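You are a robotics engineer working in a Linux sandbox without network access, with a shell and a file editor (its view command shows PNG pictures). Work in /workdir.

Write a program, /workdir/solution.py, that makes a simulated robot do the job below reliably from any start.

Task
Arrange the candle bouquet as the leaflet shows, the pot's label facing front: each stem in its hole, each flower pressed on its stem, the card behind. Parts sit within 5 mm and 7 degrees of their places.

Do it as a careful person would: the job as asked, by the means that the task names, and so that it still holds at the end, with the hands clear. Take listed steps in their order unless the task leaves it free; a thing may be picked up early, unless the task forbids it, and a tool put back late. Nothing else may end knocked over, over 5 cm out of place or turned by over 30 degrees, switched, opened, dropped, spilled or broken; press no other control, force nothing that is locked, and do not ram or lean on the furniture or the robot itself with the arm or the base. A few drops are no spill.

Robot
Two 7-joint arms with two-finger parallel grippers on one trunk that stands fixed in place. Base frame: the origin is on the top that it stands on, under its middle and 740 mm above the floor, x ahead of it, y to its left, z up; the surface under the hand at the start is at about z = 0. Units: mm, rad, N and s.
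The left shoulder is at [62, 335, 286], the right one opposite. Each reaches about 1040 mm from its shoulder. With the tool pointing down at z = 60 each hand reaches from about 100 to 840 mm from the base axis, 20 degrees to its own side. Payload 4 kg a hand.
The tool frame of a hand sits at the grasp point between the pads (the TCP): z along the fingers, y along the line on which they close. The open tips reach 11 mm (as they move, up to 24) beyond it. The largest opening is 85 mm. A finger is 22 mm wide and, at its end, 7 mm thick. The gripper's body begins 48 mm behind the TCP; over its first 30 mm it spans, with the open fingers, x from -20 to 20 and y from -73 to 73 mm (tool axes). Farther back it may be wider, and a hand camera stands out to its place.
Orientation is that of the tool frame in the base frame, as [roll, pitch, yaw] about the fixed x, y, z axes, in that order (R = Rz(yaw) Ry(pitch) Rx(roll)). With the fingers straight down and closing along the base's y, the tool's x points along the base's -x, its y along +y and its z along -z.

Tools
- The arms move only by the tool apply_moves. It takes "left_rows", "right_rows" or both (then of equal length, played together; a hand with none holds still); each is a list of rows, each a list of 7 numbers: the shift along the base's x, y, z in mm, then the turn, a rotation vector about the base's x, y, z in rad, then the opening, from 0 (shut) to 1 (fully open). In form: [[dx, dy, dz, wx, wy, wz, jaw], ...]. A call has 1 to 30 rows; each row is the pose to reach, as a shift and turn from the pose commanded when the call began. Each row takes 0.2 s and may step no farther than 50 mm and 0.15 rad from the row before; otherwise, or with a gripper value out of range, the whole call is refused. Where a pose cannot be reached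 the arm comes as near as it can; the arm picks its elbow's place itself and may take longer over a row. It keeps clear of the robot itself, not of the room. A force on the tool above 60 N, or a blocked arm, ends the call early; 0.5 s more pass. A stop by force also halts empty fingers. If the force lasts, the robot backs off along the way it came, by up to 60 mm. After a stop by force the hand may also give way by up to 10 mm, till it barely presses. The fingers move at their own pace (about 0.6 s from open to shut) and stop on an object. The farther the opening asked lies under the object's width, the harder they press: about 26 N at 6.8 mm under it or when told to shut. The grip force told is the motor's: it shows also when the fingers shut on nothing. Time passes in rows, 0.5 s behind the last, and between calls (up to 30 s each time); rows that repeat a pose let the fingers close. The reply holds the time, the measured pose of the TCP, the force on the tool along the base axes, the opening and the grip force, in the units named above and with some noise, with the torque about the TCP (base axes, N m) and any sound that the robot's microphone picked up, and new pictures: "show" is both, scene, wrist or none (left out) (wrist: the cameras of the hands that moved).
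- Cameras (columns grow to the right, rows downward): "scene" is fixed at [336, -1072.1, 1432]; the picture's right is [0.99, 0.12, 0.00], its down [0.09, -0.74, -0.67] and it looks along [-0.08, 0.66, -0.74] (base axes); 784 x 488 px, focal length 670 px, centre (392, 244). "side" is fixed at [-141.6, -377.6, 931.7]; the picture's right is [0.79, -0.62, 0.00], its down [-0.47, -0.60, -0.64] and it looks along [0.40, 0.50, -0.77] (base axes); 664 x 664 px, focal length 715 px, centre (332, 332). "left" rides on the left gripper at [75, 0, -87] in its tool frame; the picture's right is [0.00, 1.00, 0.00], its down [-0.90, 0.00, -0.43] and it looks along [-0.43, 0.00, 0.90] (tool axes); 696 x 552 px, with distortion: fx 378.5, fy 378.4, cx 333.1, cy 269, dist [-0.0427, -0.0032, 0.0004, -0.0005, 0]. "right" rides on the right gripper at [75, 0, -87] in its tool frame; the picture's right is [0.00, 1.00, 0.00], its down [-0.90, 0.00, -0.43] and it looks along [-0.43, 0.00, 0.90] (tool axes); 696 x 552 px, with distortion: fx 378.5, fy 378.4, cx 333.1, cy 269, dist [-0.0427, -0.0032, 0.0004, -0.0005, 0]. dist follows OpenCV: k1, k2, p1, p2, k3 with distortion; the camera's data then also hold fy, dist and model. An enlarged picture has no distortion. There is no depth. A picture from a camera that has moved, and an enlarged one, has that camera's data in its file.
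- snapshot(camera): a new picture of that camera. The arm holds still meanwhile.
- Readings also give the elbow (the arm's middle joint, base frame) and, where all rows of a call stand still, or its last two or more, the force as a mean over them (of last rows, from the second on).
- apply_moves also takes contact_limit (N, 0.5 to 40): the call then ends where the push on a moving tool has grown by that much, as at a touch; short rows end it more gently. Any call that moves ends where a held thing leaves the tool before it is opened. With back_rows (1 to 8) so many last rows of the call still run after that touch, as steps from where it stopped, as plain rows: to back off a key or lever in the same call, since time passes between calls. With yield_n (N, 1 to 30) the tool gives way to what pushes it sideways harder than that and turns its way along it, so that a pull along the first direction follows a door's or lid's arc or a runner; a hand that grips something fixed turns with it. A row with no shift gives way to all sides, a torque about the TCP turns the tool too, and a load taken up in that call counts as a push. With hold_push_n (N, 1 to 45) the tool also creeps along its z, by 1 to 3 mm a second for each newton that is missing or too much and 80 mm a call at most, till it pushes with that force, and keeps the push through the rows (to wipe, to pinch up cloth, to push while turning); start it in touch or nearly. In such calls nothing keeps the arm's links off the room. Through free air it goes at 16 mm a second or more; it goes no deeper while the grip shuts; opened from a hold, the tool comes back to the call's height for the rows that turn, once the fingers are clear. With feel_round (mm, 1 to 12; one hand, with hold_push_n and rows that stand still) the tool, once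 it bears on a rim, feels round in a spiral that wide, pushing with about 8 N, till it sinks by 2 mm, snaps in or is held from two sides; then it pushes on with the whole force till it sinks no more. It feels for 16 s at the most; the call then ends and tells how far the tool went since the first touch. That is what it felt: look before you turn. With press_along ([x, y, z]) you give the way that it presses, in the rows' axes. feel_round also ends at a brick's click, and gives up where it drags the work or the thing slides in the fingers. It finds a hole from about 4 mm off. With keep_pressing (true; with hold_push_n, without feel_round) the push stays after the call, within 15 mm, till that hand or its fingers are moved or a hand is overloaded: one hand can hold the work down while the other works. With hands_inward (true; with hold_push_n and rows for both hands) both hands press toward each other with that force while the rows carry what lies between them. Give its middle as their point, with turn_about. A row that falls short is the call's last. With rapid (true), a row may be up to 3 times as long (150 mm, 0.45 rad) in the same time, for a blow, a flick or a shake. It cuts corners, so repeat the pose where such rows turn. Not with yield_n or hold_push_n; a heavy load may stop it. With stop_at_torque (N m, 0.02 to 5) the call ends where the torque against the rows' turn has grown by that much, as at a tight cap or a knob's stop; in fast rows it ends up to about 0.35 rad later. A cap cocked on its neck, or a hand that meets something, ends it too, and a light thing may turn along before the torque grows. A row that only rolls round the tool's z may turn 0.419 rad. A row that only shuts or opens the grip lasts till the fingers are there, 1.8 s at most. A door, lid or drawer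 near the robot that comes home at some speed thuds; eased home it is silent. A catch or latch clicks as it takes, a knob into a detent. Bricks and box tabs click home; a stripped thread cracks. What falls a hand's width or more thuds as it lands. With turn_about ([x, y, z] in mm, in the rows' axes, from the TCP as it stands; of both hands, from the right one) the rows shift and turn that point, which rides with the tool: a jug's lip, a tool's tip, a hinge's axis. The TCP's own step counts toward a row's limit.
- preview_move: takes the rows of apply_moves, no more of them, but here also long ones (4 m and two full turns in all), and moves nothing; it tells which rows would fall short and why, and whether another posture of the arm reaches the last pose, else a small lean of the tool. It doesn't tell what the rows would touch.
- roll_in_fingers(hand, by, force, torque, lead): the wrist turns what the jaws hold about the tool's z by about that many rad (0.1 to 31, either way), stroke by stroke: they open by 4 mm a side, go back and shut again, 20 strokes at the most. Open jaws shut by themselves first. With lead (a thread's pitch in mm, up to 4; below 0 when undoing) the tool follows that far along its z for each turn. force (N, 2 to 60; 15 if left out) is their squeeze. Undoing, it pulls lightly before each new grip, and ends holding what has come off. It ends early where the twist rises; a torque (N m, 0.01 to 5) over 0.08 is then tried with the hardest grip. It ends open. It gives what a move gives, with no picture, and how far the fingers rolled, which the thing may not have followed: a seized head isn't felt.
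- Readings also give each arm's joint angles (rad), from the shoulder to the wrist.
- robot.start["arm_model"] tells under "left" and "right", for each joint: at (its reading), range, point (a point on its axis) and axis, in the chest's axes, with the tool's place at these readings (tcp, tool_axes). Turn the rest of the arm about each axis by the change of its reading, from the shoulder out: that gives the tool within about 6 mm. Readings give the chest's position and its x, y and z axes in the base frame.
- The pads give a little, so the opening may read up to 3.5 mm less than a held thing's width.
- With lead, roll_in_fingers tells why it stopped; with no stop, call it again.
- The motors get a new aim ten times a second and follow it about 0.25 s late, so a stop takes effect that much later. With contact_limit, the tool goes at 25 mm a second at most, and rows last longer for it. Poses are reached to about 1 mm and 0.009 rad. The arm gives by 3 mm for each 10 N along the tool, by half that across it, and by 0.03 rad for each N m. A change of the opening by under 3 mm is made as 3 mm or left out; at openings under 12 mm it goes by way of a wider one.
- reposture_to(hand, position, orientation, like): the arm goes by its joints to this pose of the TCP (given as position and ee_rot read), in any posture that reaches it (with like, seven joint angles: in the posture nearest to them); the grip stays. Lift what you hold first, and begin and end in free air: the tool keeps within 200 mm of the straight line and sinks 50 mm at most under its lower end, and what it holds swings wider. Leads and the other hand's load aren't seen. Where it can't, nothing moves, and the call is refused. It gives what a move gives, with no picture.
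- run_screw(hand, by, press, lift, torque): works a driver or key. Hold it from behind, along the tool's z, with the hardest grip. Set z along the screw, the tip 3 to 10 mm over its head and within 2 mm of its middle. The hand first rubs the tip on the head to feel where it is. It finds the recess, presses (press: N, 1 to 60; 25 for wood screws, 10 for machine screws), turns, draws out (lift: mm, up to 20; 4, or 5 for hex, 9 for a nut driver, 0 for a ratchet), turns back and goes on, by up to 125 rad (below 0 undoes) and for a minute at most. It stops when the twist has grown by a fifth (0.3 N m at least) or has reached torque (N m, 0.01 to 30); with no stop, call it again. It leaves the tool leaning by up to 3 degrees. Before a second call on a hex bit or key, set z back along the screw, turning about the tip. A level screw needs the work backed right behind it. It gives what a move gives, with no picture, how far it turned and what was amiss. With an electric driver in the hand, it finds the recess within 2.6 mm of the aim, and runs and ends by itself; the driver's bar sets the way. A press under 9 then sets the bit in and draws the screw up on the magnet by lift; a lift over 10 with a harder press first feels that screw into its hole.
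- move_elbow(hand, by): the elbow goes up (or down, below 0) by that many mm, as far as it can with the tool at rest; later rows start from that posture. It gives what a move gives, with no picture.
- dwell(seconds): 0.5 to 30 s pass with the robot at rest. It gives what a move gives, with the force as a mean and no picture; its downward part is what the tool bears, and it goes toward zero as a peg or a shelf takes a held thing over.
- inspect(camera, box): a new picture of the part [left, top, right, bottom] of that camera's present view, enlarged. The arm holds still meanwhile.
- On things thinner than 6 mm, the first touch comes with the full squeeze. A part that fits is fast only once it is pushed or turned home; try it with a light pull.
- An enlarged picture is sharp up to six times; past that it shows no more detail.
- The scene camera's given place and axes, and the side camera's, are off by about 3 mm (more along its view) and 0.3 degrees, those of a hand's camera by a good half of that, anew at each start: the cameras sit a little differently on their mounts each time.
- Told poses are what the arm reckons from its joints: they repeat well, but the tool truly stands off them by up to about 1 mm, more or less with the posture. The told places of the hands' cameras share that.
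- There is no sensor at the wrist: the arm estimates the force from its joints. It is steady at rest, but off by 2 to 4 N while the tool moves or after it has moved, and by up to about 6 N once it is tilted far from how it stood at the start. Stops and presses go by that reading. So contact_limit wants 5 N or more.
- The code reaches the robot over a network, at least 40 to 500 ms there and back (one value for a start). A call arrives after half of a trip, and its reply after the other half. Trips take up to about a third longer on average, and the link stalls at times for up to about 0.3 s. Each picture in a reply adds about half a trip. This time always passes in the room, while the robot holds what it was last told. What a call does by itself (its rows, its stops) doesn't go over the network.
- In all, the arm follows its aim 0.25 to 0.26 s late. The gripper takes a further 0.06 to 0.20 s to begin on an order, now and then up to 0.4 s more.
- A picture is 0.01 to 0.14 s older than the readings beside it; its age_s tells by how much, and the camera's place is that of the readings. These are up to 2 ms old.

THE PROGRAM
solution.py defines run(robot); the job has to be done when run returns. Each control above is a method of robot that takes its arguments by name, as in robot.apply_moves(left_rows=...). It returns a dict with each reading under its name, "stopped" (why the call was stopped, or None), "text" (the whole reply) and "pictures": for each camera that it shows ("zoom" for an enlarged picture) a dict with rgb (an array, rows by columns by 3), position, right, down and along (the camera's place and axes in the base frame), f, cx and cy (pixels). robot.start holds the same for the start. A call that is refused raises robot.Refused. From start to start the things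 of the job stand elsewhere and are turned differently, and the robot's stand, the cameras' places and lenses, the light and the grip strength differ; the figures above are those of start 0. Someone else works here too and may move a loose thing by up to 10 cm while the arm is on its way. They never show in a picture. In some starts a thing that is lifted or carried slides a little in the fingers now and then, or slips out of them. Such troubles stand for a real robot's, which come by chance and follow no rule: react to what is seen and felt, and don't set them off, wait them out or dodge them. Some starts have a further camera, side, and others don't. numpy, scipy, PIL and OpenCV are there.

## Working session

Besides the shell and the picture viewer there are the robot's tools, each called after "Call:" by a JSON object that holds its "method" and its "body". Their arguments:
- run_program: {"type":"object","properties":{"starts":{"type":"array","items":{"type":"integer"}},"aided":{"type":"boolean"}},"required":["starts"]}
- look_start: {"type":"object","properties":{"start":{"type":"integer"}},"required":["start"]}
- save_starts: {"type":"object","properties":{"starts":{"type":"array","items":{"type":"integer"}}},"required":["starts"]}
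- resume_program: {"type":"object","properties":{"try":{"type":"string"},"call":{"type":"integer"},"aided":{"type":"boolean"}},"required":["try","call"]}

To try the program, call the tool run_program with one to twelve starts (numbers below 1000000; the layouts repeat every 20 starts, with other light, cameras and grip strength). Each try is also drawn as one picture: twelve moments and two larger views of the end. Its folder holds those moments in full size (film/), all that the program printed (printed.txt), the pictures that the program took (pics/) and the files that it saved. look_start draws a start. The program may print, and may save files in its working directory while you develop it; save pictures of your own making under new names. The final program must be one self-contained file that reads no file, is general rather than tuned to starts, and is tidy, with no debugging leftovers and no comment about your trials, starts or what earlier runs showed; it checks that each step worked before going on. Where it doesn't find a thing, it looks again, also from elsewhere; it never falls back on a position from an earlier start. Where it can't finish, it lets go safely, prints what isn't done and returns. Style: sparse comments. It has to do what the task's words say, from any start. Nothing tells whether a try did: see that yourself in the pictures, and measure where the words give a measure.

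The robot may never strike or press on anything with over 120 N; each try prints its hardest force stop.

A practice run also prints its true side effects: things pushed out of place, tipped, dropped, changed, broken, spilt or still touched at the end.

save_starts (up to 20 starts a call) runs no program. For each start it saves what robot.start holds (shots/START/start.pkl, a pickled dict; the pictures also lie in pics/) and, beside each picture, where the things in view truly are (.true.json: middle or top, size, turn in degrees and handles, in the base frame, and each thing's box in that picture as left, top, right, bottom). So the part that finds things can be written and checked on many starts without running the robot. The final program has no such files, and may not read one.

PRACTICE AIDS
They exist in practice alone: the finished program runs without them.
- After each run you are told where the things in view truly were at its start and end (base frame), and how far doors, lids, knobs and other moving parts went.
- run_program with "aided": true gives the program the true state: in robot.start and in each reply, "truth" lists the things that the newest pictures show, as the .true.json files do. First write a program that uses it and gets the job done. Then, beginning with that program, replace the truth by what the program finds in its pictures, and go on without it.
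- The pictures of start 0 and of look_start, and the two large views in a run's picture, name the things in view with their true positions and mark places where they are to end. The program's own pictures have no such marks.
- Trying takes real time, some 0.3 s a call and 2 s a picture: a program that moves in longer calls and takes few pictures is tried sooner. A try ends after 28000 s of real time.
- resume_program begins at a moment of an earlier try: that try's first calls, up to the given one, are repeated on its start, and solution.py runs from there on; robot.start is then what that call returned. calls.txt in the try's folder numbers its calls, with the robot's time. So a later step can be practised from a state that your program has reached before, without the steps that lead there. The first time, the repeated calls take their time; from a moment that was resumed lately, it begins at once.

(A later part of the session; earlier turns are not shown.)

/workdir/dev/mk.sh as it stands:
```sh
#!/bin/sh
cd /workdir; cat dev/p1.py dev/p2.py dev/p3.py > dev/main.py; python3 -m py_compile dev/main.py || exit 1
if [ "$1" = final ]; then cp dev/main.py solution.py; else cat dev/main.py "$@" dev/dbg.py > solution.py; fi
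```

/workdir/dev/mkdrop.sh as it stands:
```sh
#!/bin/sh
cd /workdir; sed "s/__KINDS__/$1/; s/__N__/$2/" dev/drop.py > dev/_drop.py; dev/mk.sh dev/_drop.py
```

```bash
cd /workdir/dev; wc -l p3.py; sed -n 1,420p p3.py
```

```text
651 p3.py


# ---------------------------------------------------------------- the job

def grips(kind):
    """Ways to hold a part, as (cost, pose of the tool in the part's frame)."""
    usual = dict(rose=36, daisy=33, tulip=37, short=67).get(kind, LENGTH[kind] - 6)
    for yaw, tilt in product(range(0, 360, 15), (0, 15, 22, 30, 45, 57, 75, 90, 110, 130, 150)):
        if kind in FLOWERS:
            heights = [] if tilt < 22 else [usual if tilt <= 45 else 28]
        elif kind == 'card':
            heights = [usual] * (yaw % 180 == 90) if tilt < 45 else [15, 45, 80, 112] * (yaw % 180 == 0)
        else:
            heights = [usual] if tilt < 45 else np.linspace(12, usual, 4)
        for height in heights:
            yield abs(tilt - (22 if kind in FLOWERS else 15)) / 20, (height * UP, tool(yaw, tilt))


def heading(R):
    return np.degrees(np.arctan2(R[1, 0], R[0, 0]))


class Job:
    def __init__(self, robot):
        readings = dict(robot.start)
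        self.robot, self.arms = robot, [Arm(robot, name, readings) for name in ('left', 'right')]
        self.fixtures = [Thing('post', [0, 0, 0])] + [Thing('post', [*arm.shoulder[:2], 0]) for arm in self.arms]
        self.fence, self.board, self.floor = np.zeros((0, 3)), None, 150
        self.pot, self.loose, self.placed = None, [], {}
        self.home = {arm: (np.array([400., 200 * arm.side, 390]), tool(180)) for arm in self.arms}
        self.failures, self.random = Counter(), np.random.default_rng(0)

    # ---- what is where

    def due(self):
        return next((step for step in STEPS if step not in self.placed), None)

    def missing(self, kind):
        """How many parts of a kind are neither in the pot nor known to be elsewhere."""
        return (sum(step[0] == kind for step in STEPS if step not in self.placed)
                - sum(part.kind == kind for part in self.loose))

    def parts(self, *but):
        return ([part for part in self.loose if part not in but]
                + [part.carried(ORIGIN, self.pot.pose) for step, part in self.placed.items() if step not in but])

    def things(self, *but):
        return [thing for thing in self.fixtures + [self.pot] if thing and thing not in but] + self.parts(*but)

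    def obstacles(self, arm, *but):
        others = [thing for other in self.arms if other is not arm for thing in other.body(other.pose)]
        return np.vstack([self.fence] + [thing.cloud() for thing in self.things(*but) + others])

    def note(self, step, part):
        self.placed[step] = part.carried(self.pot.pose, ORIGIN)

    def stem_in(self, hole):
        return next(step for step in STEPS if step[1] == hole)

    def seat(self, step):
        """The part where it belongs, upright."""
        kind, hole = step
        foot = self.pot.world(HOLES[hole]) - HOLE_DEPTH * UP
        if kind in FLOWERS:
            return Thing(kind, foot + (LENGTH[self.stem_in(hole)[0]] - SOCKET_DEPTH) * UP, self.pot.R)
        return Thing(kind, foot, self.pot.R, HOLE_DEPTH + 1)

    def whim(self):
        """A random cost, so that a step that has failed is tried another way."""
        return self.random.uniform(0, .3 * min(self.failures[self.due()], 3))

    # ---- getting about

    def travel(self, arm, p, R):
        """Goes up, over and down, no higher than it takes to pass everything."""
        cloud, here, routes = self.obstacles(arm), arm.pose, []
        for height in np.arange(min(here[0][2], p[2], 500), 520, 20):
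            a, b = [(np.append(q[:2], max(q[2], height)), S) for q, S in (here, (p, R))]
            poses = [a] + arm.line(a, b, 15)
            room = min(arm.posture(*pose)[0] for pose in poses)
            free = [clearance(cloud, arm.body(pose), self.floor) for pose in poses]
            if min(free) >= min(3, free[0] - 1):
                routes.append((min(*free, 18) + 10 * np.clip(room, -3, 0) - height / 100, a, b))
            if min(free) >= 18 and room >= 0:
                break
        if not routes:
            raise Mishap('the way is blocked')
        for pose in max(routes, key=lambda route: route[0])[1:] + ((p, R),):
            if norm(pose[0] - arm.pose[0]) > 2 or norm((pose[1] - arm.pose[1]).ravel()) > .03:
                arm.trim()
                arm.move(*pose)
                if arm.readings['stopped'] or norm(pose[0] - arm.pose[0]) > 15:
                    raise Mishap('the arm was stopped on its way')

    def park(self, arm):
        self.travel(arm, *self.home[arm])
        arm.unwind()

    def use(self, arm):
        for other in self.arms:
            if other is not arm:
                self.park(other)

    def withdraw(self):
        """Frees the empty hands, lifts both straight up and parks them, wherever they are."""
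        for arm in sorted(self.arms, key=lambda arm: arm.side * arm.pose[0][1]):
            arm.aim = arm.pose
            if not arm.load and arm.read('grip_force') > 2:
                arm.jaws(arm.read('finger_gap') + 16)
            rise = 250 - min(thing.bottom for thing in arm.body(arm.pose))
            if rise > 0:
                arm.move(arm.pose[0] + rise * UP, step=20)
            elif rise < -80:
                arm.unwind()
            self.park(arm)

    def go_see(self, arm, target, merit, distances):
        """Brings the camera to the free viewpoint on target whose sight line has the most merit."""
        self.use(arm)
        cloud, options = self.obstacles(arm), []
        for yaw, tilt, distance in product(range(0, 360, 15), (-22, 0, 22), distances):
            R = tool(yaw, tilt)
            sight = R @ unit(np.array([-.3, 0, 1]))
            p = target - distance * sight - R @ CAMERA
            room = arm.posture(p, R)[0]
            if room > 0:
                options.append((merit(sight, R) + min(room, 1) - distance / 500 + self.whim(), p, R))
        for _, p, R in sorted(options, key=lambda option: -option[0]):
            if clearance(cloud, arm.body((p, R), 85), self.floor) > 20:
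                self.travel(arm, p, R)
                if not arm.load and arm.gap < 85:
                    arm.jaws(85)
                return
        raise Mishap('there is no place to look from')

    def look_round(self, arm, points, count, distances, margin=25, blocking=()):
        """Views of the points from sides that differ as much as they can."""
        target, seen, views = (points.min(0) + points.max(0)) / 2, [], []

        def merit(sight, R):
            novelty = min([norm((R - old).ravel()) / 2 + norm(sight - way) for way, old in seen] or [R[0, 0]])
            return novelty - 2 * hidden(points, target - distances[0] * sight, blocking).mean()

        for _ in range(count):
            self.go_see(arm, target, merit, distances)
            views.append(arm.look(points, margin))
            seen.append((unit(target - views[-1].eye), arm.pose[1]))
        return views

    def overview(self):
        """Views of each half of the board."""
        return [view for arm in self.arms for view in self.look_round(
            arm, self.board + grid((-200, 200), (0, 400 * arm.side), [0]), 3, (360, 420))]

    def measure(self, thing, view, others, play, *about):
        """The thing as it is seen, searching wider if need be; None if it is not there."""
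        for wider in (1, 3):
            seen, match = fit(thing, [view], others, wider * np.array(play), *about)
            if match > (.7 if thing is self.pot else MATCH):
                return seen

    # ---- the pot

    def spot_pot(self, views):
        places = grid(np.arange(100, 750, 3), np.arange(-600, 600, 3), [self.pot.p[2] if self.pot else 73])
        for _, pot in search(Thing('pot', ORIGIN[0]), views, places, range(-30, 30, 5))[:1]:
            near = pot.p + grid(np.arange(-6, 7, 1.5), np.arange(-6, 7, 1.5), [0])
            return search(pot, views, near, range(-30, 30, 1))[0][1]

    def find_pot(self):
        for x, y, z in ((400, 200, 390), (480, 200, 380), (330, 420, 390), (300, 200, 390)):
            views = []
            for arm in self.arms:
                self.travel(arm, np.array([x, y * arm.side, z], float), tool(180))
                views.append(arm.look())
            pot = self.spot_pot(views)
            if pot:
                self.pot = pot
                self.home = {arm: (np.array([max(pot.p[0] + 45, 340), pot.p[1] + 330 * arm.side, 390]), tool(180))
                             for arm in self.arms}
                return
        raise Mishap('the pot was not found')

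    def calibrate(self, arm):
        """Measures the camera's colour cast and how it sits on the hand, from views of the pot."""
        self.park(arm)
        whole = arm.look()
        board = self.pot.world(np.vstack([circle(r, 60, -POT_HEIGHT) for r in (110, 130, 150)]))
        board = board[~hidden(board, whole.eye, [self.pot, whole.hand]) & whole.inside(whole.project(board))]
        colours = whole.colours(whole.project(board)[None])[0] * whole.white
        greyest = np.argsort(np.ptp(colours, axis=1) / (colours.sum(1) + 1))[:len(colours) // 2]
        arm.white = np.median(colours[greyest], 0)
        views = self.look_round(arm, self.pot.world(circle(70, 12)), 4, (240, 280), 12)
        play, x = np.array([2, 2, 2, .004, .004, .004, 5, 5, 5, .1]), np.zeros(10)

        def posed(x):
            for view in views:
                view.set_mount((x * play)[:6])
            return self.pot.moved(self.pot.p + (x * play)[6:9], turn(x[9] * play[9] * UP) @ self.pot.R)

        def errors(x):
            pot = posed(x)
            return np.concatenate([edge_errors(view, pot, e) for view, e in zip(views, edges)])

        for reach in (5, 4, 2.5, 1.2, .7):
            pot = posed(x)
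            edges = [find_edges(view, pot, [], reach) for view in views]
            x = adjust(errors, np.vstack(edges)[:, 9], x, 1.5 + 4 * reach)
        if np.mean((abs(errors(x)) < 3) * np.vstack(edges)[:, 9]) < .7:
            raise Mishap('the pot was not seen well')
        arm.mount, self.pot = (x * play)[:6], posed(x)

    def track_pot(self, arm):
        """Measures the pot afresh from where the hand is."""
        view = arm.look(self.pot.world(circle(70, 12)))
        others = self.parts() + arm.body(view.hand.pose)[1:]
        pot = self.measure(self.pot, view, others, [3, 3, .5, .01, .01, 2])
        if not pot or norm(pot.p - self.pot.p) > 20:
            raise Mishap('the pot is not where it was')
        self.pot = pot

    def find_label(self):
        """Numbers the pot's holes so that hole 3 is the one over the label."""
        patch = np.vstack([circle(r, 72, z, 180)[range(-3, 4)] for z, r in ((-22, 75), (-28, 74), (-34, 73))])
        for degrees in (0, 60, -60, 120, -120, 180):
            pot = self.pot.moved(self.pot.p, spin(degrees) @ self.pot.R)
            for arm in sorted(self.arms, key=lambda arm: arm.side * pot.R[1, 0]):
                self.go_see(arm, pot.world(patch).mean(0), lambda sight, R: 6 * sight @ pot.R[:, 0], (170, 220))
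                view = arm.look(pot.world(np.vstack([patch, HOLES])))
                seen = np.nan_to_num([view.tinted(pot.world(patch)[None], tint)[..., 3] for tint in ('paper', 'clay')])
                if seen[0].mean() > max(seen[1].mean(), .3):
                    self.pot = pot
                    return self.track_pot(arm)
                if seen[1].mean() > .5:
                    break
        raise Mishap('the label was not found')

    def turn_pot(self, degrees):
        """Turns the pot on the spot, with two fingertips of each hand against its rim."""
        self.withdraw()
        for arm in self.arms:
            cloud, yaw, arm.gap = self.obstacles(arm, self.pot), 180 + 90 * arm.side - degrees / 2, 40
            out = spin(yaw) @ [-1, 0, 0]
            poses = [(self.pot.p + (96 + tilt / 4) * out + 5 * UP, tool(yaw, tilt)) for tilt in (0, 12, 24)]
            pose = max(poses, key=lambda pose: clearance(cloud, arm.body((pose[0] - 8 * out, pose[1])), self.floor))
            if clearance(cloud, arm.body(pose), self.floor) < 3:
                raise Mishap('there is no room to turn the pot')
            self.travel(arm, *pose)
        rows = [[0, 0, 0, 0, 0, float(a), 40 / 85] for a in np.radians(degrees) * np.clip(np.arange(-9, 21) / 18, 0, 1)]
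        right = self.arms[1]
        right.readings.update(self.robot.apply_moves(left_rows=rows, right_rows=rows, hold_push_n=12, hands_inward=True,
                                                     turn_about=(self.pot.p - right.pose[0]).tolist()))
        for arm in self.arms:
            arm.aim = arm.pose
            arm.move(arm.aim[0] + 12 * unit((arm.aim[0] - self.pot.p) * [1, 1, 0]))
        self.pot = self.pot.moved(self.pot.p, spin(degrees) @ self.pot.R)
        self.withdraw()

    def face_front(self):
        for _ in range(8):
            self.find_label()
            if abs(heading(self.pot.R)) < 4:
                return
            self.turn_pot(np.clip(-heading(self.pot.R), -45, 45))
            self.find_pot()
        raise Mishap('the pot could not be turned to the front')

    # ---- the loose parts

    def survey(self):
        """Finds the parts in their racks and on their pegs."""
        self.floor = self.pot.p[2] - POT_HEIGHT
        self.board = np.append(self.pot.p[:2], self.floor)
        slope = grid([0], np.arange(-330, 330, 15), np.arange(0, 290, 10))
        self.fence = self.board + np.vstack([slope + slope[:, 2:] * [.7, 0, 0] + [163, 0, 0],
                                             grid([400], np.arange(-560, 560, 25), np.arange(0, 600, 25)),
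                                             grid(np.arange(-150, 400, 25), [-570, 570], np.arange(0, 600, 25))])
        views, found = self.overview(), []
        area = self.board + grid(np.arange(-200, 170, 2), np.arange(-440, 440, 2), [0])
        area = area[norm((area - self.pot.p)[:, :2]) > 85]
        for kind in LENGTH:
            standing = Thing(kind, ORIGIN[0], sunk=-1 if kind in FLOWERS else RACK_DEPTH + 1)
            places = area + (PEG_HEIGHT if kind in FLOWERS else 1) * UP
            headings = range(-75, 90, 30) if kind == 'card' else [0]
            for (score, guess), way in product(search(standing, views, places, headings)[:5], headings):
                part, match = fit(guess.moved(guess.p, spin(way)), views, self.things(), [4, 4, .6, 1, 1, 12])
                found.append((score * match, part))
        for merit, part in sorted(found, key=lambda item: -item[0]):
            if merit > .25 and self.missing(part.kind) and all(norm(other.p - part.p) > 25 for other in self.loose):
                self.loose.append(part)
                self.fixtures.append(Thing('peg' if part.kind in FLOWERS else 'rack', [*part.p[:2], self.floor]))

    def find_among(self, kind, views, places):
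        """The likeliest pose of a part that is not yet known, as (part, match); None if nothing is like it."""
        for view in views:
            view.ignore(self.parts())
        return next(iter(locate(kind, views, self.things(), places, self.random)), None)

    def look_closely(self, guess):
        """Measures a part from four sides; None if the guess was wrong."""
        arm = max(self.arms, key=lambda arm: arm.side * (guess.middle - self.board)[1] + 100 * self.whim())
        views = self.look_round(arm, np.linspace(*guess.ends, 3), 4, (220, 270), 35, self.things())
        reach = np.linspace(-1, 1, 50) * (LENGTH[guess.kind] / 2 + 30)
        part, match = self.find_among(guess.kind, views, guess.middle + grid(reach, reach, reach)) or (None, 0)
        return part if match > .6 else None

    def find_fallen(self, kind):
        """Searches the board, the table round it and the pot for a part."""
        views = self.overview()
        places = self.board + grid(np.arange(-260, 200, 5), np.arange(-480, 480, 5), np.arange(-10, 170, 6))
        places = places[(norm((places - self.pot.p)[:, :2]) > 70) | (places[:, 2] > self.pot.p[2] - 3)]
        for _ in range(3):
            guess, _ = self.find_among(kind, views, places) or (None, 0)
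            if not guess:
                break
            part = self.look_closely(guess)
            if part:
                return part
            places = places[norm(places - guess.middle) > LENGTH[kind] / 2 + 10]
        raise Mishap(f'the {name(kind)} was not found')

    # ---- planning

    def crowding(self, arm, pose, gaps, cloud, floor):
        """The cost of bringing the hand down to a pose among the obstacles; infinite if there is no room."""
        free = min(clearance(cloud, [arm.hand((pose[0] + rise * UP, pose[1]), gap)], floor)
                   for rise, gap in [(4, gaps[0])] + [(rise, gaps[1]) for rise in (4, 30, 60, 100)])
        return max(0, 14 - free) / 8 if free > 3 else np.inf

    def cheapest(self, options, extra):
        """The (cost, pose) that is cheapest once its extra cost is added."""
        best = np.inf, None
        for cost, pose in sorted(options, key=lambda option: option[0]):
            if cost < best[0]:
                best = min(best, (cost + extra(pose), pose), key=lambda option: option[0])
        return best

    def awkwardness(self, arm, p, R):
        room = min(arm.posture(p + rise * UP, R)[0] for rise in (0, 140))
        return 1 - min(room, 1) + (1 - R[0, 0]) / 10 + self.whim() if room > 0 else np.inf

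    def placing(self, arm, seat, load, cloud):
        """The best way to bring a load (given in the tool frame) to a seat, as (cost, tool pose)."""
        options = []
        for degrees in (0, 180) if seat.kind == 'card' else range(0, 360, 15):
            R = seat.R @ spin(degrees) @ load.R.T
            p = seat.p - R @ load.p
            options.append((self.awkwardness(arm, p, R) + .5 * (degrees > 0), (p, R)))
        gaps = WIDTH[seat.kind], opening(seat.kind)
        return self.cheapest(options, lambda pose: self.crowding(arm, pose, gaps, cloud, self.floor))

    def picking(self, arm, part, seat):
        """The best way to take a part, if possible such that it can go to its seat, as (cost, tool pose)."""
        cloud, gaps, options = self.obstacles(arm, part), (WIDTH[part.kind], opening(part.kind)), []
        for cost, (p, R) in grips(part.kind):
            p, R = part.world(p), part.R @ R
            p[2] += max(0, part.bottom - Thing('finger', p, R, pieces=hand_shape(int(gaps[0]))[:1]).bottom)
            options.append((cost + self.awkwardness(arm, p, R), (p, R)))

        def extra(pose):
            cost = self.crowding(arm, pose, gaps, cloud, min(self.floor, part.bottom))
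            if cost < np.inf:
                cost += min(self.placing(arm, seat, part.carried(pose, ORIGIN), cloud)[0], AWKWARD)
            return cost
        return self.cheapest(options, extra)

    def pushing(self, arm, part):
        """The best stroke to push a part towards free room, as (cost, (tool pose, shift))."""
        cloud, options = self.obstacles(arm, part), []
        standing = cloud[cloud[:, 2] > part.bottom + 4]
        for way in circle(1, 24):
            path = [part.moved(part.p + distance * way, part.R) for distance in range(0, 61, 10)]
            free = [clearance(standing, [thing], -np.inf) for thing in path]
            room = min(norm((standing - path[-1].middle)[:, :2]).min(), 90)
            if min(free) < min(free[0], 0) - 1 or (abs(path[-1].middle - self.board)[:2] > (140, 360)).any():
                continue
            back = ((part.middle - part.cloud()) @ way).max() + 22
            for yaw, tilt in product(range(0, 360, 30), (-30, 0, 30)):
                R = tool(yaw, tilt)
                p = part.middle - back * way - 20 * R[:, 2]
                p[2] += part.bottom + 2 - arm.hand((p, R), 0).bottom
                options.append((self.awkwardness(arm, p, R) - room / 15, ((p, R), (back + 45) * way)))

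        def extra(stroke):
            (p, R), shift = stroke
            return max(self.crowding(arm, (p + share * shift, R), (0, 0), cloud, part.bottom)
                       for share in np.linspace(0, 1, 6))
        return self.cheapest(options, extra)

    # ---- one step

    def pick(self, step):
        """Takes up a part for the step; one that is hemmed in is pushed free first."""
        kind, seat, plans = step[0], self.seat(step), []
        part = min((part for part in self.loose if part.kind == kind), key=lambda part: norm(part.p - seat.p))
        across = {arm: arm.side * (self.pot.p - part.middle)[1] for arm in self.arms}
        arms = [arm for arm in sorted(across, key=across.get) if across[arm] < 150]
        try:
            for arm in arms:
                self.use(arm)
                plans.append((*self.picking(arm, part, seat), arm))
                if plans[-1][0] < AWKWARD:
                    break
            _, pose, arm = min(plans, key=lambda plan: plan[0])
            if not pose:
                self.push_free(arms, part)
                raise Mishap('it had to be pushed free')
            self.use(arm)
            self.take(arm, part, *pose)
        finally:
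            self.loose.remove(part)
        return arm

    def push_free(self, arms, part):
        for arm in arms:
            self.use(arm)
            stroke = self.pushing(arm, part)[1]
            if stroke:
                (p, R), shift = stroke
                arm.jaws(0)
```

```bash
cd /workdir/dev; sed -n '421,$p' p3.py; cat drop.py
```

```text
                self.travel(arm, p + 60 * UP, R)
                arm.settle(p + 50 * UP, R)
                if arm.lower(50, 7, 5):
                    arm.move(arm.pose[0] + 1.5 * UP)
                arm.move(arm.aim[0] + shift, step=5, contact_limit=7)
                return arm.move(arm.aim[0] - 8 * unit(shift))
        raise Mishap('it cannot be reached')

    def take(self, arm, part, p, R):
        kind, rise = part.kind, max(part.ends[:, 2].max() - p[2], 0) + 50
        arm.gap = opening(kind)
        self.travel(arm, p + rise * UP, R)
        view = arm.look(part.ends, 25)
        seen = self.measure(part, view, self.things(part), [4, 4, .6, 1.5, 1.5, 8])
        if not seen or norm(seen.middle - part.middle) > 15:
            raise Mishap('it is not where it was')
        p, R = seen.world(part.local(p)), seen.R @ part.R.T @ R
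        arm.settle(p + (rise - 20) * UP, R)
        lying = kind not in FLOWERS and abs(part.axis[2]) < .5
        if arm.lower(rise - 20 + 2 * lying, 7 if lying else 10, 5):
            if arm.pose[0][2] > p[2] + 4:
                raise Mishap('the fingers hit something')
            arm.move(arm.pose[0] + .7 * UP)
        if kind in FLOWERS:
            arm.jaws(WIDTH[kind] + 2)
            arm.squeeze(WIDTH[kind])
        else:
            arm.jaws(0)
        if abs(arm.read('finger_gap') - WIDTH[kind] + 1.5) > (6 if kind in FLOWERS else 3.5):
            raise Mishap('the fingers missed it')
        arm.hold(seen)
        arm.load.sunk = -np.inf

    def set_down(self, arm):
        """Lays the load on a free patch of the board, its top towards where it is best taken from."""
        self.use(arm)
        cloud, options = self.obstacles(arm), []
        spots = self.board + grid(np.arange(-80, 81, 20), arm.side * np.arange(0, 331, 20), [2])
        room = np.array([norm((cloud - spot)[:, :2]).min() for spot in spots])
        for i, yaw, tilt in product(peaks(room, spots, 5, 50), range(0, 360, 20), range(-45, 46, 15)):
            R = tool(yaw, tilt)
            hand, load = arm.body((ORIGIN[0], R))
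            p = spots[i] - load.middle * [1, 1, 0] - min(hand.bottom, load.bottom) * UP
            cost = abs(angle(load.axis, UP) - 75) / 20 + norm(load.axis[:2] - [0, arm.side]) - room[i] / 20
            options.append((cost + self.awkwardness(arm, p, R), (p, R)))

        def extra(pose):
            if clearance(cloud, [arm.held(pose)], -np.inf) < 10:
                return np.inf
            return self.crowding(arm, pose, (WIDTH[arm.load.kind], opening(arm.load.kind)), cloud, self.floor)
        pose = self.cheapest(options, extra)[1]
        if not pose:
            raise Mishap('there is no place to set it down')
        self.travel(arm, pose[0] + 25 * UP, pose[1])
        arm.lower(25, 7)
        arm.let_go()
        self.withdraw()

    def check_load(self, arm):
        """Measures how the part sits in the fingers; tells whether that is much as it was thought."""
        view, before = arm.look(arm.held().ends, 20), arm.load
        seen = self.measure(arm.held(view.hand.pose), view, [], [1, .8, 3, 2, 4, 1], *view.hand.pose)
        if not seen:
            raise Mishap('it is not seen in the fingers')
        arm.hold(seen, view.hand.pose)
        return norm(arm.load.p - before.p) < 9 and angle(arm.load.axis, before.axis) < 7

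    def check_placed(self, arm, step, points, margin):
        """Measures a part in the pot, which may lean a little in its hole; None if it is not seen."""
        view, pivot = arm.look(points, margin), self.pot.world(HOLES[step[1]]) - HOLE_DEPTH / 2 * UP
        others = self.parts(step) + arm.body(view.hand.pose)[1:]
        part, match = fit(self.seat(step), [view], others, [.4, .4, .5, 1.5, 1.5, 5], pivot)
        if match > MATCH:
            self.note(step, part)
            return part

    def aim(self, arm, foot):
        """The tool pose at which the load stands upright with its foot at a point."""
        R = swing(arm.held().axis, UP) @ arm.pose[1]
        if arm.load.kind == 'card':
            R = spin(90 - (heading(self.pot.R.T @ R @ arm.load.R) + 90) % 180) @ R
        return foot - R @ arm.load.p, R

    def hover(self, arm, step):
        """Holds the load over its place and measures both."""
        self.use(arm)
        for _ in range(3):
            pose = self.placing(arm, self.seat(step), arm.load, self.obstacles(arm))[1]
            if not pose:
                self.set_down(arm)
                raise Mishap('it has to be taken another way')
            p, R = pose
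            if step[0] in FLOWERS:
                p = p + (SOCKET_DEPTH + 25) * UP
            else:  # with the foot seen against the hole's bright ring
                sight = R @ (CAMERA - arm.load.p)
                p = p + (HOLE_DEPTH + 5) * UP + 25 * sight / max(sight[2], .7 * norm(sight))
            self.travel(arm, p, R)
            if self.check_load(arm):
                break
        self.track_pot(arm)

    def insert(self, arm, step):
        """Lowers the load into its hole or over its stem's tip; after a miss it measures again."""
        above, depth, limit = (8, 7, 8) if step[0] in FLOWERS else (12, HOLE_DEPTH + 1, 12)
        for aside in (0, 0, 2.5, -2.5):
            arm.move(arm.pose[0] + 36 * UP, step=12)
            self.hover(arm, step)
            mouth = self.pot.world(HOLES[step[1]])
            if step[0] in FLOWERS:
                below = self.stem_in(step[1])
                stem = self.check_placed(arm, below, self.seat(below).top - np.outer([0, 25], UP), 15)
                if not stem:
                    self.review([below])
                    continue
                mouth = stem.top
            arm.settle(*self.aim(arm, mouth + above * UP + aside * unit(arm.pose[1][:, 0] * [1, 1, 0])))
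            arm.lower(above + depth, limit, 2.5)
            if arm.held().p[2] < mouth[2] - .45 * depth or 'snap' in arm.heard:
                return
        raise Mishap('it does not go in')

    def press(self, arm, step):
        """Pushes a flower down its stem till it snaps on."""
        p, R = self.aim(arm, self.seat(step).p)
        for depth in (-4, 3, 5, 7, 9, 11):
            if 'snap' in arm.heard or arm.read('ft_force')[2] > 28:
                break
            arm.move(p - depth * UP, R, step=2)
        arm.move(arm.pose[0] + UP)

    def do(self, step):
        arm = next((arm for arm in self.arms if arm.load), None) or self.pick(step)
        seat, flower, arm.heard = self.seat(step), step[0] in FLOWERS, ''
        if not flower or norm(arm.held().p - seat.p) > 8:
            self.insert(arm, step)
        if flower:
            self.press(arm, step)
        arm.let_go()
        arm.move(arm.pose[0] + (seat.top[2] - arm.pose[0][2] + 55) * UP, step=20)
        if flower and 'snap' not in arm.heard:
            raise Mishap('it did not snap on')
        self.note(step, seat)
        if not self.check_placed(arm, step, seat.ends, 25):
            self.review([step])

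    def review(self, steps):
        """Measures parts in the pot from four sides; one that is not in its place counts as not done."""
        points = np.vstack([self.seat(step).ends for step in steps] + [self.pot.world(circle(60, 6))])
        views = [view for arm in self.arms for view in self.look_round(arm, points, 2, (250, 300))]
        pot, match = fit(self.pot, views, self.parts(), [3, 3, .5, .01, .01, 2])
        if match < MATCH or abs(heading(pot.R)) > 5:
            raise Mishap('the pot is not where it was')
        self.pot = pot
        for step in steps:
            seat = self.seat(step)
            part, match = fit(seat, views, self.parts(step), [2, 2, 2, 1.5, 1.5, 4], seat.middle)
            askew = seat.kind == 'card' and abs(heading(seat.R.T @ part.R)) > 5
            if match < MATCH or norm(part.middle - seat.middle) > 7 or askew:
                del self.placed[step]
                raise Mishap(f'the {seat.kind} is not in its place')

    # ---- the whole

    def prepare(self):
        self.pot = None
        self.find_pot()
        for arm in self.arms:
            self.calibrate(arm)
        self.survey()
        self.face_front()

    def recover(self):
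        """After a mishap: finds the pot again, and sets down a load that has failed twice or is not due."""
        self.find_pot()
        self.face_front()
        step = self.due()
        for arm in self.arms:
            if arm.load and (self.failures[step] % 2 == 0 or arm.load.kind != step[0]):
                self.set_down(arm)

    def advance(self):
        """Goes on from the present state to the end."""
        self.withdraw()
        if self.loose or self.placed:
            self.recover()
        else:
            self.prepare()
        while self.due():
            for kind in LENGTH:
                while self.missing(kind) > sum(bool(arm.load) and arm.load.kind == kind for arm in self.arms):
                    self.loose.append(self.find_fallen(kind))
            self.do(self.due())
        self.review([step for step in STEPS if step[0] not in STEMS])

    def stand_back(self):
        self.withdraw()
        for arm in self.arms:
            if arm.load:
                self.set_down(arm)

    def attempt(self, action):
        try:
            action()
            return True
        except (Mishap, self.robot.Refused) as trouble:
            step = self.due()
            self.failures[step] += 1
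            print(f'{describe(step)}: {trouble}')
            return False

    def work(self):
        done = False
        while not done and max(self.failures.values(), default=0) < ATTEMPTS:
            done = self.attempt(self.advance)
        if not self.attempt(self.stand_back):
            self.attempt(self.stand_back)
        left = [describe(step) for step in STEPS if step not in self.placed] or [describe(None)]
        print('The bouquet is arranged.' if done else 'Not done: ' + ', '.join(left))


def name(kind):
    return f'{kind} stem' if kind in STEMS else kind


def describe(step):
    return f'{name(step[0])} at hole {step[1]}' if step else 'the last check'


def run(robot):
    Job(robot).work()


# ======== practice only: lets go of loads on purpose, to exercise the recovery ========
import os as _os
_seed = int(_os.getcwd().split('start')[-1]); _rng = np.random.default_rng(_seed)
_KINDS = __KINDS__
_cand = [s for s in STEPS if s[0] in _KINDS]
_plan = {_cand[i]: _rng.uniform(.05, 1) for i in _rng.choice(len(_cand), min(__N__, len(_cand)), replace=False)}
_hover = Job.hover
def _hover2(self, arm, step):
    if step not in _plan:
        return _hover(self, arm, step)
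    share, travel, move = _plan.pop(step), Job.travel, Arm.move
    def fake(self, a, p, R):
        if a is not arm: return travel(self, a, p, R)
        Job.travel = travel
        legs = []; pose0 = arm.pose
        def note(s, p, R=None, **k): legs.append((p, R)); raise StopIteration
        lo, hi = pose0[0], p
        total = norm(hi - lo)
        def play(s, poses, **k):
            for i, q in enumerate(poses):
                if q[0][2] - lo[2] > 25 and norm((q[0] - hi)[:2]) < (1 - share) * norm((hi - lo)[:2]) + 1 or (share < .15 and q[0][2] - lo[2] > 45):
                    Arm.play = _play
                    _play(s, poses[:i + 1], **k)
                    gap, load, s.load = s.gap, s.load, None
                    _log('DROP', step, 'at', load.carried(ORIGIN, s.pose).p); print('DROP', step, '%.2f' % share, end=' ')
                    s.jaws(WIDTH[step[0]] + 14); s.jaws(gap); s.load = load
                    return _play(s, [s.aim])
            _play(s, poses, **k)
        _play, Arm.play = Arm.play, play
        try: travel(self, a, p, R)
        finally: Arm.play = _play
    Job.travel = fake
    try: return _hover(self, arm, step)
    finally: Job.travel = travel
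Job.hover = _hover2
```

```bash
cd /workdir; dev/mk.sh; wc -l solution.py; ls; df -h . | tail -1; free -m
```

```text
1476 solution.py
__pycache__
dev
pics
runs
shots
solution.py
start0
/dev/vda        252G  3.3G   78G   4% /
               total        used        free      shared  buff/cache   available
Mem:            3984         335        3498          13         377        3649
Swap:              0           0           0
```

Call:
{"method": "run_program", "body": {"starts": [30,31,32,33,34,35], "aided": true}}

```text
start 30: the program ran to its end; ended at 636 s after 346 calls; force stops 0; side effects: none; picture: runs/020_start30/film.png
truly, at the start (base frame, mm): long stem middle [438.0, 120.0, 78.0], turned -90.0 degrees; medium stem middle [339.0, 121.0, 63.0], turned -90.0 degrees; medium stem middle [389.0, 121.0, 63.0], turned -90.0 degrees; short stem middle [240.0, 120.0, 48.0], turned -90.0 degrees; short stem middle [190.0, 120.0, 48.0], turned -90.0 degrees; short stem middle [290.0, 120.0, 48.0], turned -90.0 degrees; card pick middle [317.0, 229.0, 98.0], turned -90.0 degrees; wax rose middle [315.0, -370.0, 49.0], turned -90.0 degrees; wax tulip middle [410.0, -370.0, 51.0], turned -90.0 degrees; wax tulip middle [220.0, -275.0, 51.0], turned -90.0 degrees; wax daisy middle [220.0, -370.0, 45.0], turned -90.0 degrees; wax rose middle [410.0, -275.0, 49.0], turned -90.0 degrees; wax daisy middle [315.0, -275.0, 45.0], turned -90.0 degrees; bouquet leaflet middle [585.0, -70.0, 133.0], turned -90.0 degrees; flower pot middle [315.0, -70.0, 44.0], turned -90.0 degrees; pale work board middle [315.0, -70.0, 19.0], turned -90.0 degrees
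truly, at the end (base frame, mm): long stem middle [314.0, -70.0, 103.0], turned -95.0 degrees; medium stem middle [342.0, -22.0, 88.0], turned -77.0 degrees; medium stem middle [342.0, -119.0, 88.0], turned -90.0 degrees; short stem middle [259.0, -70.0, 73.0], turned -104.0 degrees; short stem middle [287.0, -119.0, 73.0], turned -99.0 degrees; short stem middle [286.0, -21.0, 73.0], turned -89.0 degrees; card pick middle [372.0, -70.0, 123.0], turned -90.0 degrees; wax rose middle [311.0, -69.0, 182.0], turned -89.0 degrees; wax tulip middle [339.0, -119.0, 154.0], turned -97.0 degrees; wax tulip middle [340.0, -24.0, 154.0], turned -101.0 degrees; wax daisy middle [289.0, -120.0, 118.0], turned -93.0 degrees; wax rose middle [257.0, -70.0, 122.0], turned -90.0 degrees; wax daisy middle [285.0, -21.0, 118.0], turned -91.0 degrees
The bouquet is arranged.
t 635.6 pics 82 cpu 99 MB 413

start 31: the program ran to its end; ended at 625 s after 346 calls; force stops 0; side effects: none; picture: runs/020_start31/film.png
truly, at the start (base frame, mm): long stem middle [488.0, 170.0, 78.0], turned -90.0 degrees; medium stem middle [389.0, 171.0, 63.0], turned -90.0 degrees; medium stem middle [439.0, 171.0, 63.0], turned -90.0 degrees; short stem middle [290.0, 170.0, 48.0], turned -90.0 degrees; short stem middle [240.0, 170.0, 48.0], turned -90.0 degrees; short stem middle [340.0, 170.0, 48.0], turned -90.0 degrees; card pick middle [367.0, 278.0, 98.0], turned -90.0 degrees; wax rose middle [365.0, -320.0, 49.0], turned -90.0 degrees; wax tulip middle [460.0, -320.0, 51.0], turned -90.0 degrees; wax tulip middle [270.0, -225.0, 51.0], turned -90.0 degrees; wax daisy middle [270.0, -320.0, 45.0], turned -90.0 degrees; wax rose middle [460.0, -225.0, 49.0],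 turned -90.0 degrees; wax daisy middle [365.0, -225.0, 45.0], turned -90.0 degrees; flower pot middle [365.0, -20.0, 44.0], turned -90.0 degrees; pale work board middle [365.0, -20.0, 19.0], turned -90.0 degrees; bouquet leaflet middle [635.0, -20.0, 133.0], turned -90.0 degrees
truly, at the end (base frame, mm): long stem middle [366.0, -19.0, 103.0], turned -81.0 degrees; medium stem middle [393.0, 29.0, 88.0], turned -105.0 degrees; medium stem middle [393.0, -68.0, 88.0], turned -104.0 degrees; short stem middle [308.0, -20.0, 73.0], turned -90.0 degrees; short stem middle [337.0, -69.0, 73.0], turned -90.0 degrees; short stem middle [337.0, 28.0, 73.0], turned -86.0 degrees; card pick middle [423.0, -20.0, 123.0], turned -90.0 degrees; wax rose middle [366.0, -19.0, 182.0], turned -88.0 degrees; wax tulip middle [391.0, -66.0, 154.0], turned -96.0 degrees; wax tulip middle [392.0, 31.0, 154.0], turned -83.0 degrees; wax daisy middle [335.0, -68.0, 118.0], turned -87.0 degrees; wax rose middle [307.0, -20.0, 122.0], turned -91.0 degrees; wax daisy middle [337.0, 26.0, 118.0], turned -90.0 degrees
The bouquet is arranged.
t 624.7 pics 88 cpu 107 MB 419

start 32: the program ran to its end; ended at 737 s after 329 calls; force stops 0; side effects: none; picture: runs/020_start32/film.png
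truly, at the start (base frame, mm): long stem middle [488.0, 20.0, 78.0], turned -90.0 degrees; medium stem middle [389.0, 21.0, 63.0], turned -90.0 degrees; medium stem middle [439.0, 21.0, 63.0], turned -90.0 degrees; short stem middle [290.0, 20.0, 48.0], turned -90.0 degrees; short stem middle [240.0, 20.0, 48.0], turned -90.0 degrees; short stem middle [340.0, 20.0, 48.0], turned -90.0 degrees; card pick middle [367.0, 129.0, 98.0], turned -90.0 degrees; wax rose middle [365.0, -470.0, 49.0], turned -90.0 degrees; wax tulip middle [460.0, -470.0, 51.0], turned -90.0 degrees; wax tulip middle [270.0, -375.0, 51.0], turned -90.0 degrees; wax daisy middle [270.0, -470.0, 45.0], turned -90.0 degrees; wax rose middle [460.0, -375.0, 49.0], turned -90.0 degrees; wax daisy middle [365.0, -375.0, 45.0], turned -90.0 degrees; bouquet leaflet middle [635.0, -170.0, 133.0], turned -90.0 degrees; flower pot middle [365.0, -170.0, 44.0], turned -90.0 degrees; pale work board middle [365.0, -170.0, 19.0], turned -90.0 degrees
truly, at the end (base frame, mm): long stem middle [366.0, -170.0, 103.0], turned -81.0 degrees; medium stem middle [392.0, -121.0, 88.0], turned -69.0 degrees; medium stem middle [392.0, -218.0, 88.0], turned -103.0 degrees; short stem middle [309.0, -170.0, 73.0], turned -65.0 degrees; short stem middle [338.0, -219.0, 73.0], turned -87.0 degrees; short stem middle [337.0, -122.0, 73.0], turned -73.0 degrees; card pick middle [420.0, -168.0, 123.0], turned -90.0 degrees; wax rose middle [369.0, -169.0, 182.0], turned -94.0 degrees; wax tulip middle [390.0, -217.0, 154.0], turned -93.0 degrees; wax tulip middle [390.0, -121.0, 154.0], turned -78.0 degrees; wax daisy middle [339.0, -219.0, 118.0], turned -90.0 degrees; wax rose middle [308.0, -168.0, 122.0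], turned -90.0 degrees; wax daisy middle [335.0, -123.0, 118.0], turned -91.0 degrees
The bouquet is arranged.
t 736.9 pics 82 cpu 103 MB 417

start 33: the program ran to its end; ended at 623 s after 338 calls; force stops 0; side effects: none; picture: runs/020_start33/film.png
truly, at the start (base frame, mm): long stem middle [438.0, 70.0, 78.0], turned -90.0 degrees; medium stem middle [339.0, 71.0, 63.0], turned -90.0 degrees; medium stem middle [389.0, 71.0, 63.0], turned -90.0 degrees; short stem middle [240.0, 70.0, 48.0], turned -90.0 degrees; short stem middle [190.0, 70.0, 48.0], turned -90.0 degrees; short stem middle [290.0, 70.0, 48.0], turned -90.0 degrees; card pick middle [317.0, 179.0, 98.0], turned -90.0 degrees; wax rose middle [315.0, -420.0, 49.0], turned -90.0 degrees; wax tulip middle [410.0, -420.0, 51.0], turned -90.0 degrees; wax tulip middle [220.0, -325.0, 51.0], turned -90.0 degrees; wax daisy middle [220.0, -420.0, 45.0], turned -90.0 degrees; wax rose middle [410.0, -325.0, 49.0], turned -90.0 degrees; wax daisy middle [315.0, -325.0, 45.0], turned -90.0 degrees; flower pot middle [315.0, -120.0, 44.0], turned -90.0 degrees; bouquet leaflet middle [585.0, -120.0, 133.0], turned -90.0 degrees; pale work board middle [315.0, -120.0, 19.0], turned -90.0 degrees
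truly, at the end (base frame, mm): long stem middle [315.0, -119.0, 103.0], turned -98.0 degrees; medium stem middle [343.0, -71.0, 88.0], turned -89.0 degrees; medium stem middle [342.0, -168.0, 88.0], turned -93.0 degrees; short stem middle [258.0, -120.0, 73.0], turned -90.0 degrees; short stem middle [288.0, -168.0, 73.0], turned -102.0 degrees; short stem middle [287.0, -72.0, 73.0], turned -83.0 degrees; card pick middle [369.0, -121.0, 123.0], turned -90.0 degrees; wax rose middle [314.0, -116.0, 182.0], turned -88.0 degrees; wax tulip middle [340.0, -167.0, 154.0], turned -91.0 degrees; wax tulip middle [344.0, -69.0, 154.0], turned -72.0 degrees; wax daisy middle [289.0, -168.0, 118.0], turned -89.0 degrees; wax rose middle [257.0, -119.0, 122.0], turned -90.0 degrees; wax daisy middle [287.0, -73.0, 118.0], turned -86.0 degrees
The bouquet is arranged.
t 623.1 pics 82 cpu 101 MB 415

start 34: the program ran to its end; ended at 614 s after 333 calls; force stops 0; side effects: none; picture: runs/020_start34/film.png
truly, at the start (base frame, mm): long stem middle [438.0, 120.0, 78.0], turned -90.0 degrees; medium stem middle [339.0, 121.0, 63.0], turned -90.0 degrees; medium stem middle [389.0, 121.0, 63.0], turned -90.0 degrees; short stem middle [240.0, 120.0, 48.0], turned -90.0 degrees; short stem middle [190.0, 120.0, 48.0], turned -90.0 degrees; short stem middle [290.0, 120.0, 48.0], turned -90.0 degrees; card pick middle [317.0, 229.0, 98.0], turned -90.0 degrees; wax rose middle [315.0, -370.0, 49.0], turned -90.0 degrees; wax tulip middle [410.0, -370.0, 51.0], turned -90.0 degrees; wax tulip middle [220.0, -275.0, 51.0], turned -90.0 degrees; wax daisy middle [220.0, -370.0, 45.0], turned -90.0 degrees; wax rose middle [410.0, -275.0, 49.0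], turned -90.0 degrees; wax daisy middle [315.0, -275.0, 45.0], turned -90.0 degrees; bouquet leaflet middle [585.0, -70.0, 133.0], turned -90.0 degrees; flower pot middle [315.0, -70.0, 44.0], turned -90.0 degrees; pale work board middle [315.0, -70.0, 19.0], turned -90.0 degrees
truly, at the end (base frame, mm): long stem middle [314.0, -70.0, 103.0], turned -89.0 degrees; medium stem middle [342.0, -21.0, 88.0], turned -74.0 degrees; medium stem middle [342.0, -119.0, 88.0], turned -93.0 degrees; short stem middle [258.0, -70.0, 73.0], turned -88.0 degrees; short stem middle [288.0, -119.0, 73.0], turned -90.0 degrees; short stem middle [287.0, -21.0, 73.0], turned -79.0 degrees; card pick middle [372.0, -71.0, 123.0], turned -90.0 degrees; wax rose middle [314.0, -69.0, 182.0], turned -93.0 degrees; wax tulip middle [340.0, -119.0, 154.0], turned -83.0 degrees; wax tulip middle [341.0, -21.0, 154.0], turned -92.0 degrees; wax daisy middle [289.0, -119.0, 118.0], turned -89.0 degrees; wax rose middle [257.0, -70.0, 122.0], turned -91.0 degrees; wax daisy middle [288.0, -20.0, 118.0], turned -91.0 degrees
The bouquet is arranged.
t 613.7 pics 82 cpu 103 MB 419

start 35: the program ran to its end; ended at 733 s after 330 calls; force stops 0; side effects: none; picture: runs/020_start35/film.png
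truly, at the start (base frame, mm): long stem middle [438.0, 120.0, 78.0], turned -90.0 degrees; medium stem middle [339.0, 121.0, 63.0], turned -90.0 degrees; medium stem middle [389.0, 121.0, 63.0], turned -90.0 degrees; short stem middle [240.0, 120.0, 48.0], turned -90.0 degrees; short stem middle [190.0, 120.0, 48.0], turned -90.0 degrees; short stem middle [290.0, 120.0, 48.0], turned -90.0 degrees; card pick middle [317.0, 229.0, 98.0], turned -90.0 degrees; wax rose middle [315.0, -370.0, 49.0], turned -90.0 degrees; wax tulip middle [410.0, -370.0, 51.0], turned -90.0 degrees; wax tulip middle [220.0, -275.0, 51.0], turned -90.0 degrees; wax daisy middle [220.0, -370.0, 45.0], turned -90.0 degrees; wax rose middle [410.0, -275.0, 49.0], turned -90.0 degrees; wax daisy middle [315.0, -275.0, 45.0], turned -90.0 degrees; bouquet leaflet middle [585.0, -70.0, 133.0], turned -90.0 degrees; flower pot middle [315.0, -70.0, 44.0], turned -90.0 degrees; pale work board middle [315.0, -70.0, 19.0], turned -90.0 degrees
truly, at the end (base frame, mm): long stem middle [315.0, -69.0, 103.0], turned -93.0 degrees; medium stem middle [342.0, -21.0, 88.0], turned -105.0 degrees; medium stem middle [343.0, -118.0, 88.0], turned -106.0 degrees; short stem middle [259.0, -71.0, 73.0], turned -99.0 degrees; short stem middle [288.0, -119.0, 73.0], turned -93.0 degrees; short stem middle [288.0, -21.0, 73.0], turned -75.0 degrees; card pick middle [368.0, -70.0, 123.0], turned -90.0 degrees; wax rose middle [314.0, -69.0, 182.0], turned -91.0 degrees; wax tulip middle [342.0, -117.0, 154.0], turned -100.0 degrees; wax tulip middle [340.0, -21.0, 154.0], turned -75.0 degrees; wax daisy middle [289.0, -119.0, 118.0], turned -96.0 degrees; wax rose middle [261.0, -72.0, 122.0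], turned -86.0 degrees; wax daisy middle [289.0, -20.0, 118.0], turned -91.0 degrees
The bouquet is arranged.
t 732.7 pics 82 cpu 108 MB 413
```

```bash
cd /workdir; dev/mkdrop.sh "('short','medium','long')" 2
```

```text
(no output)
```

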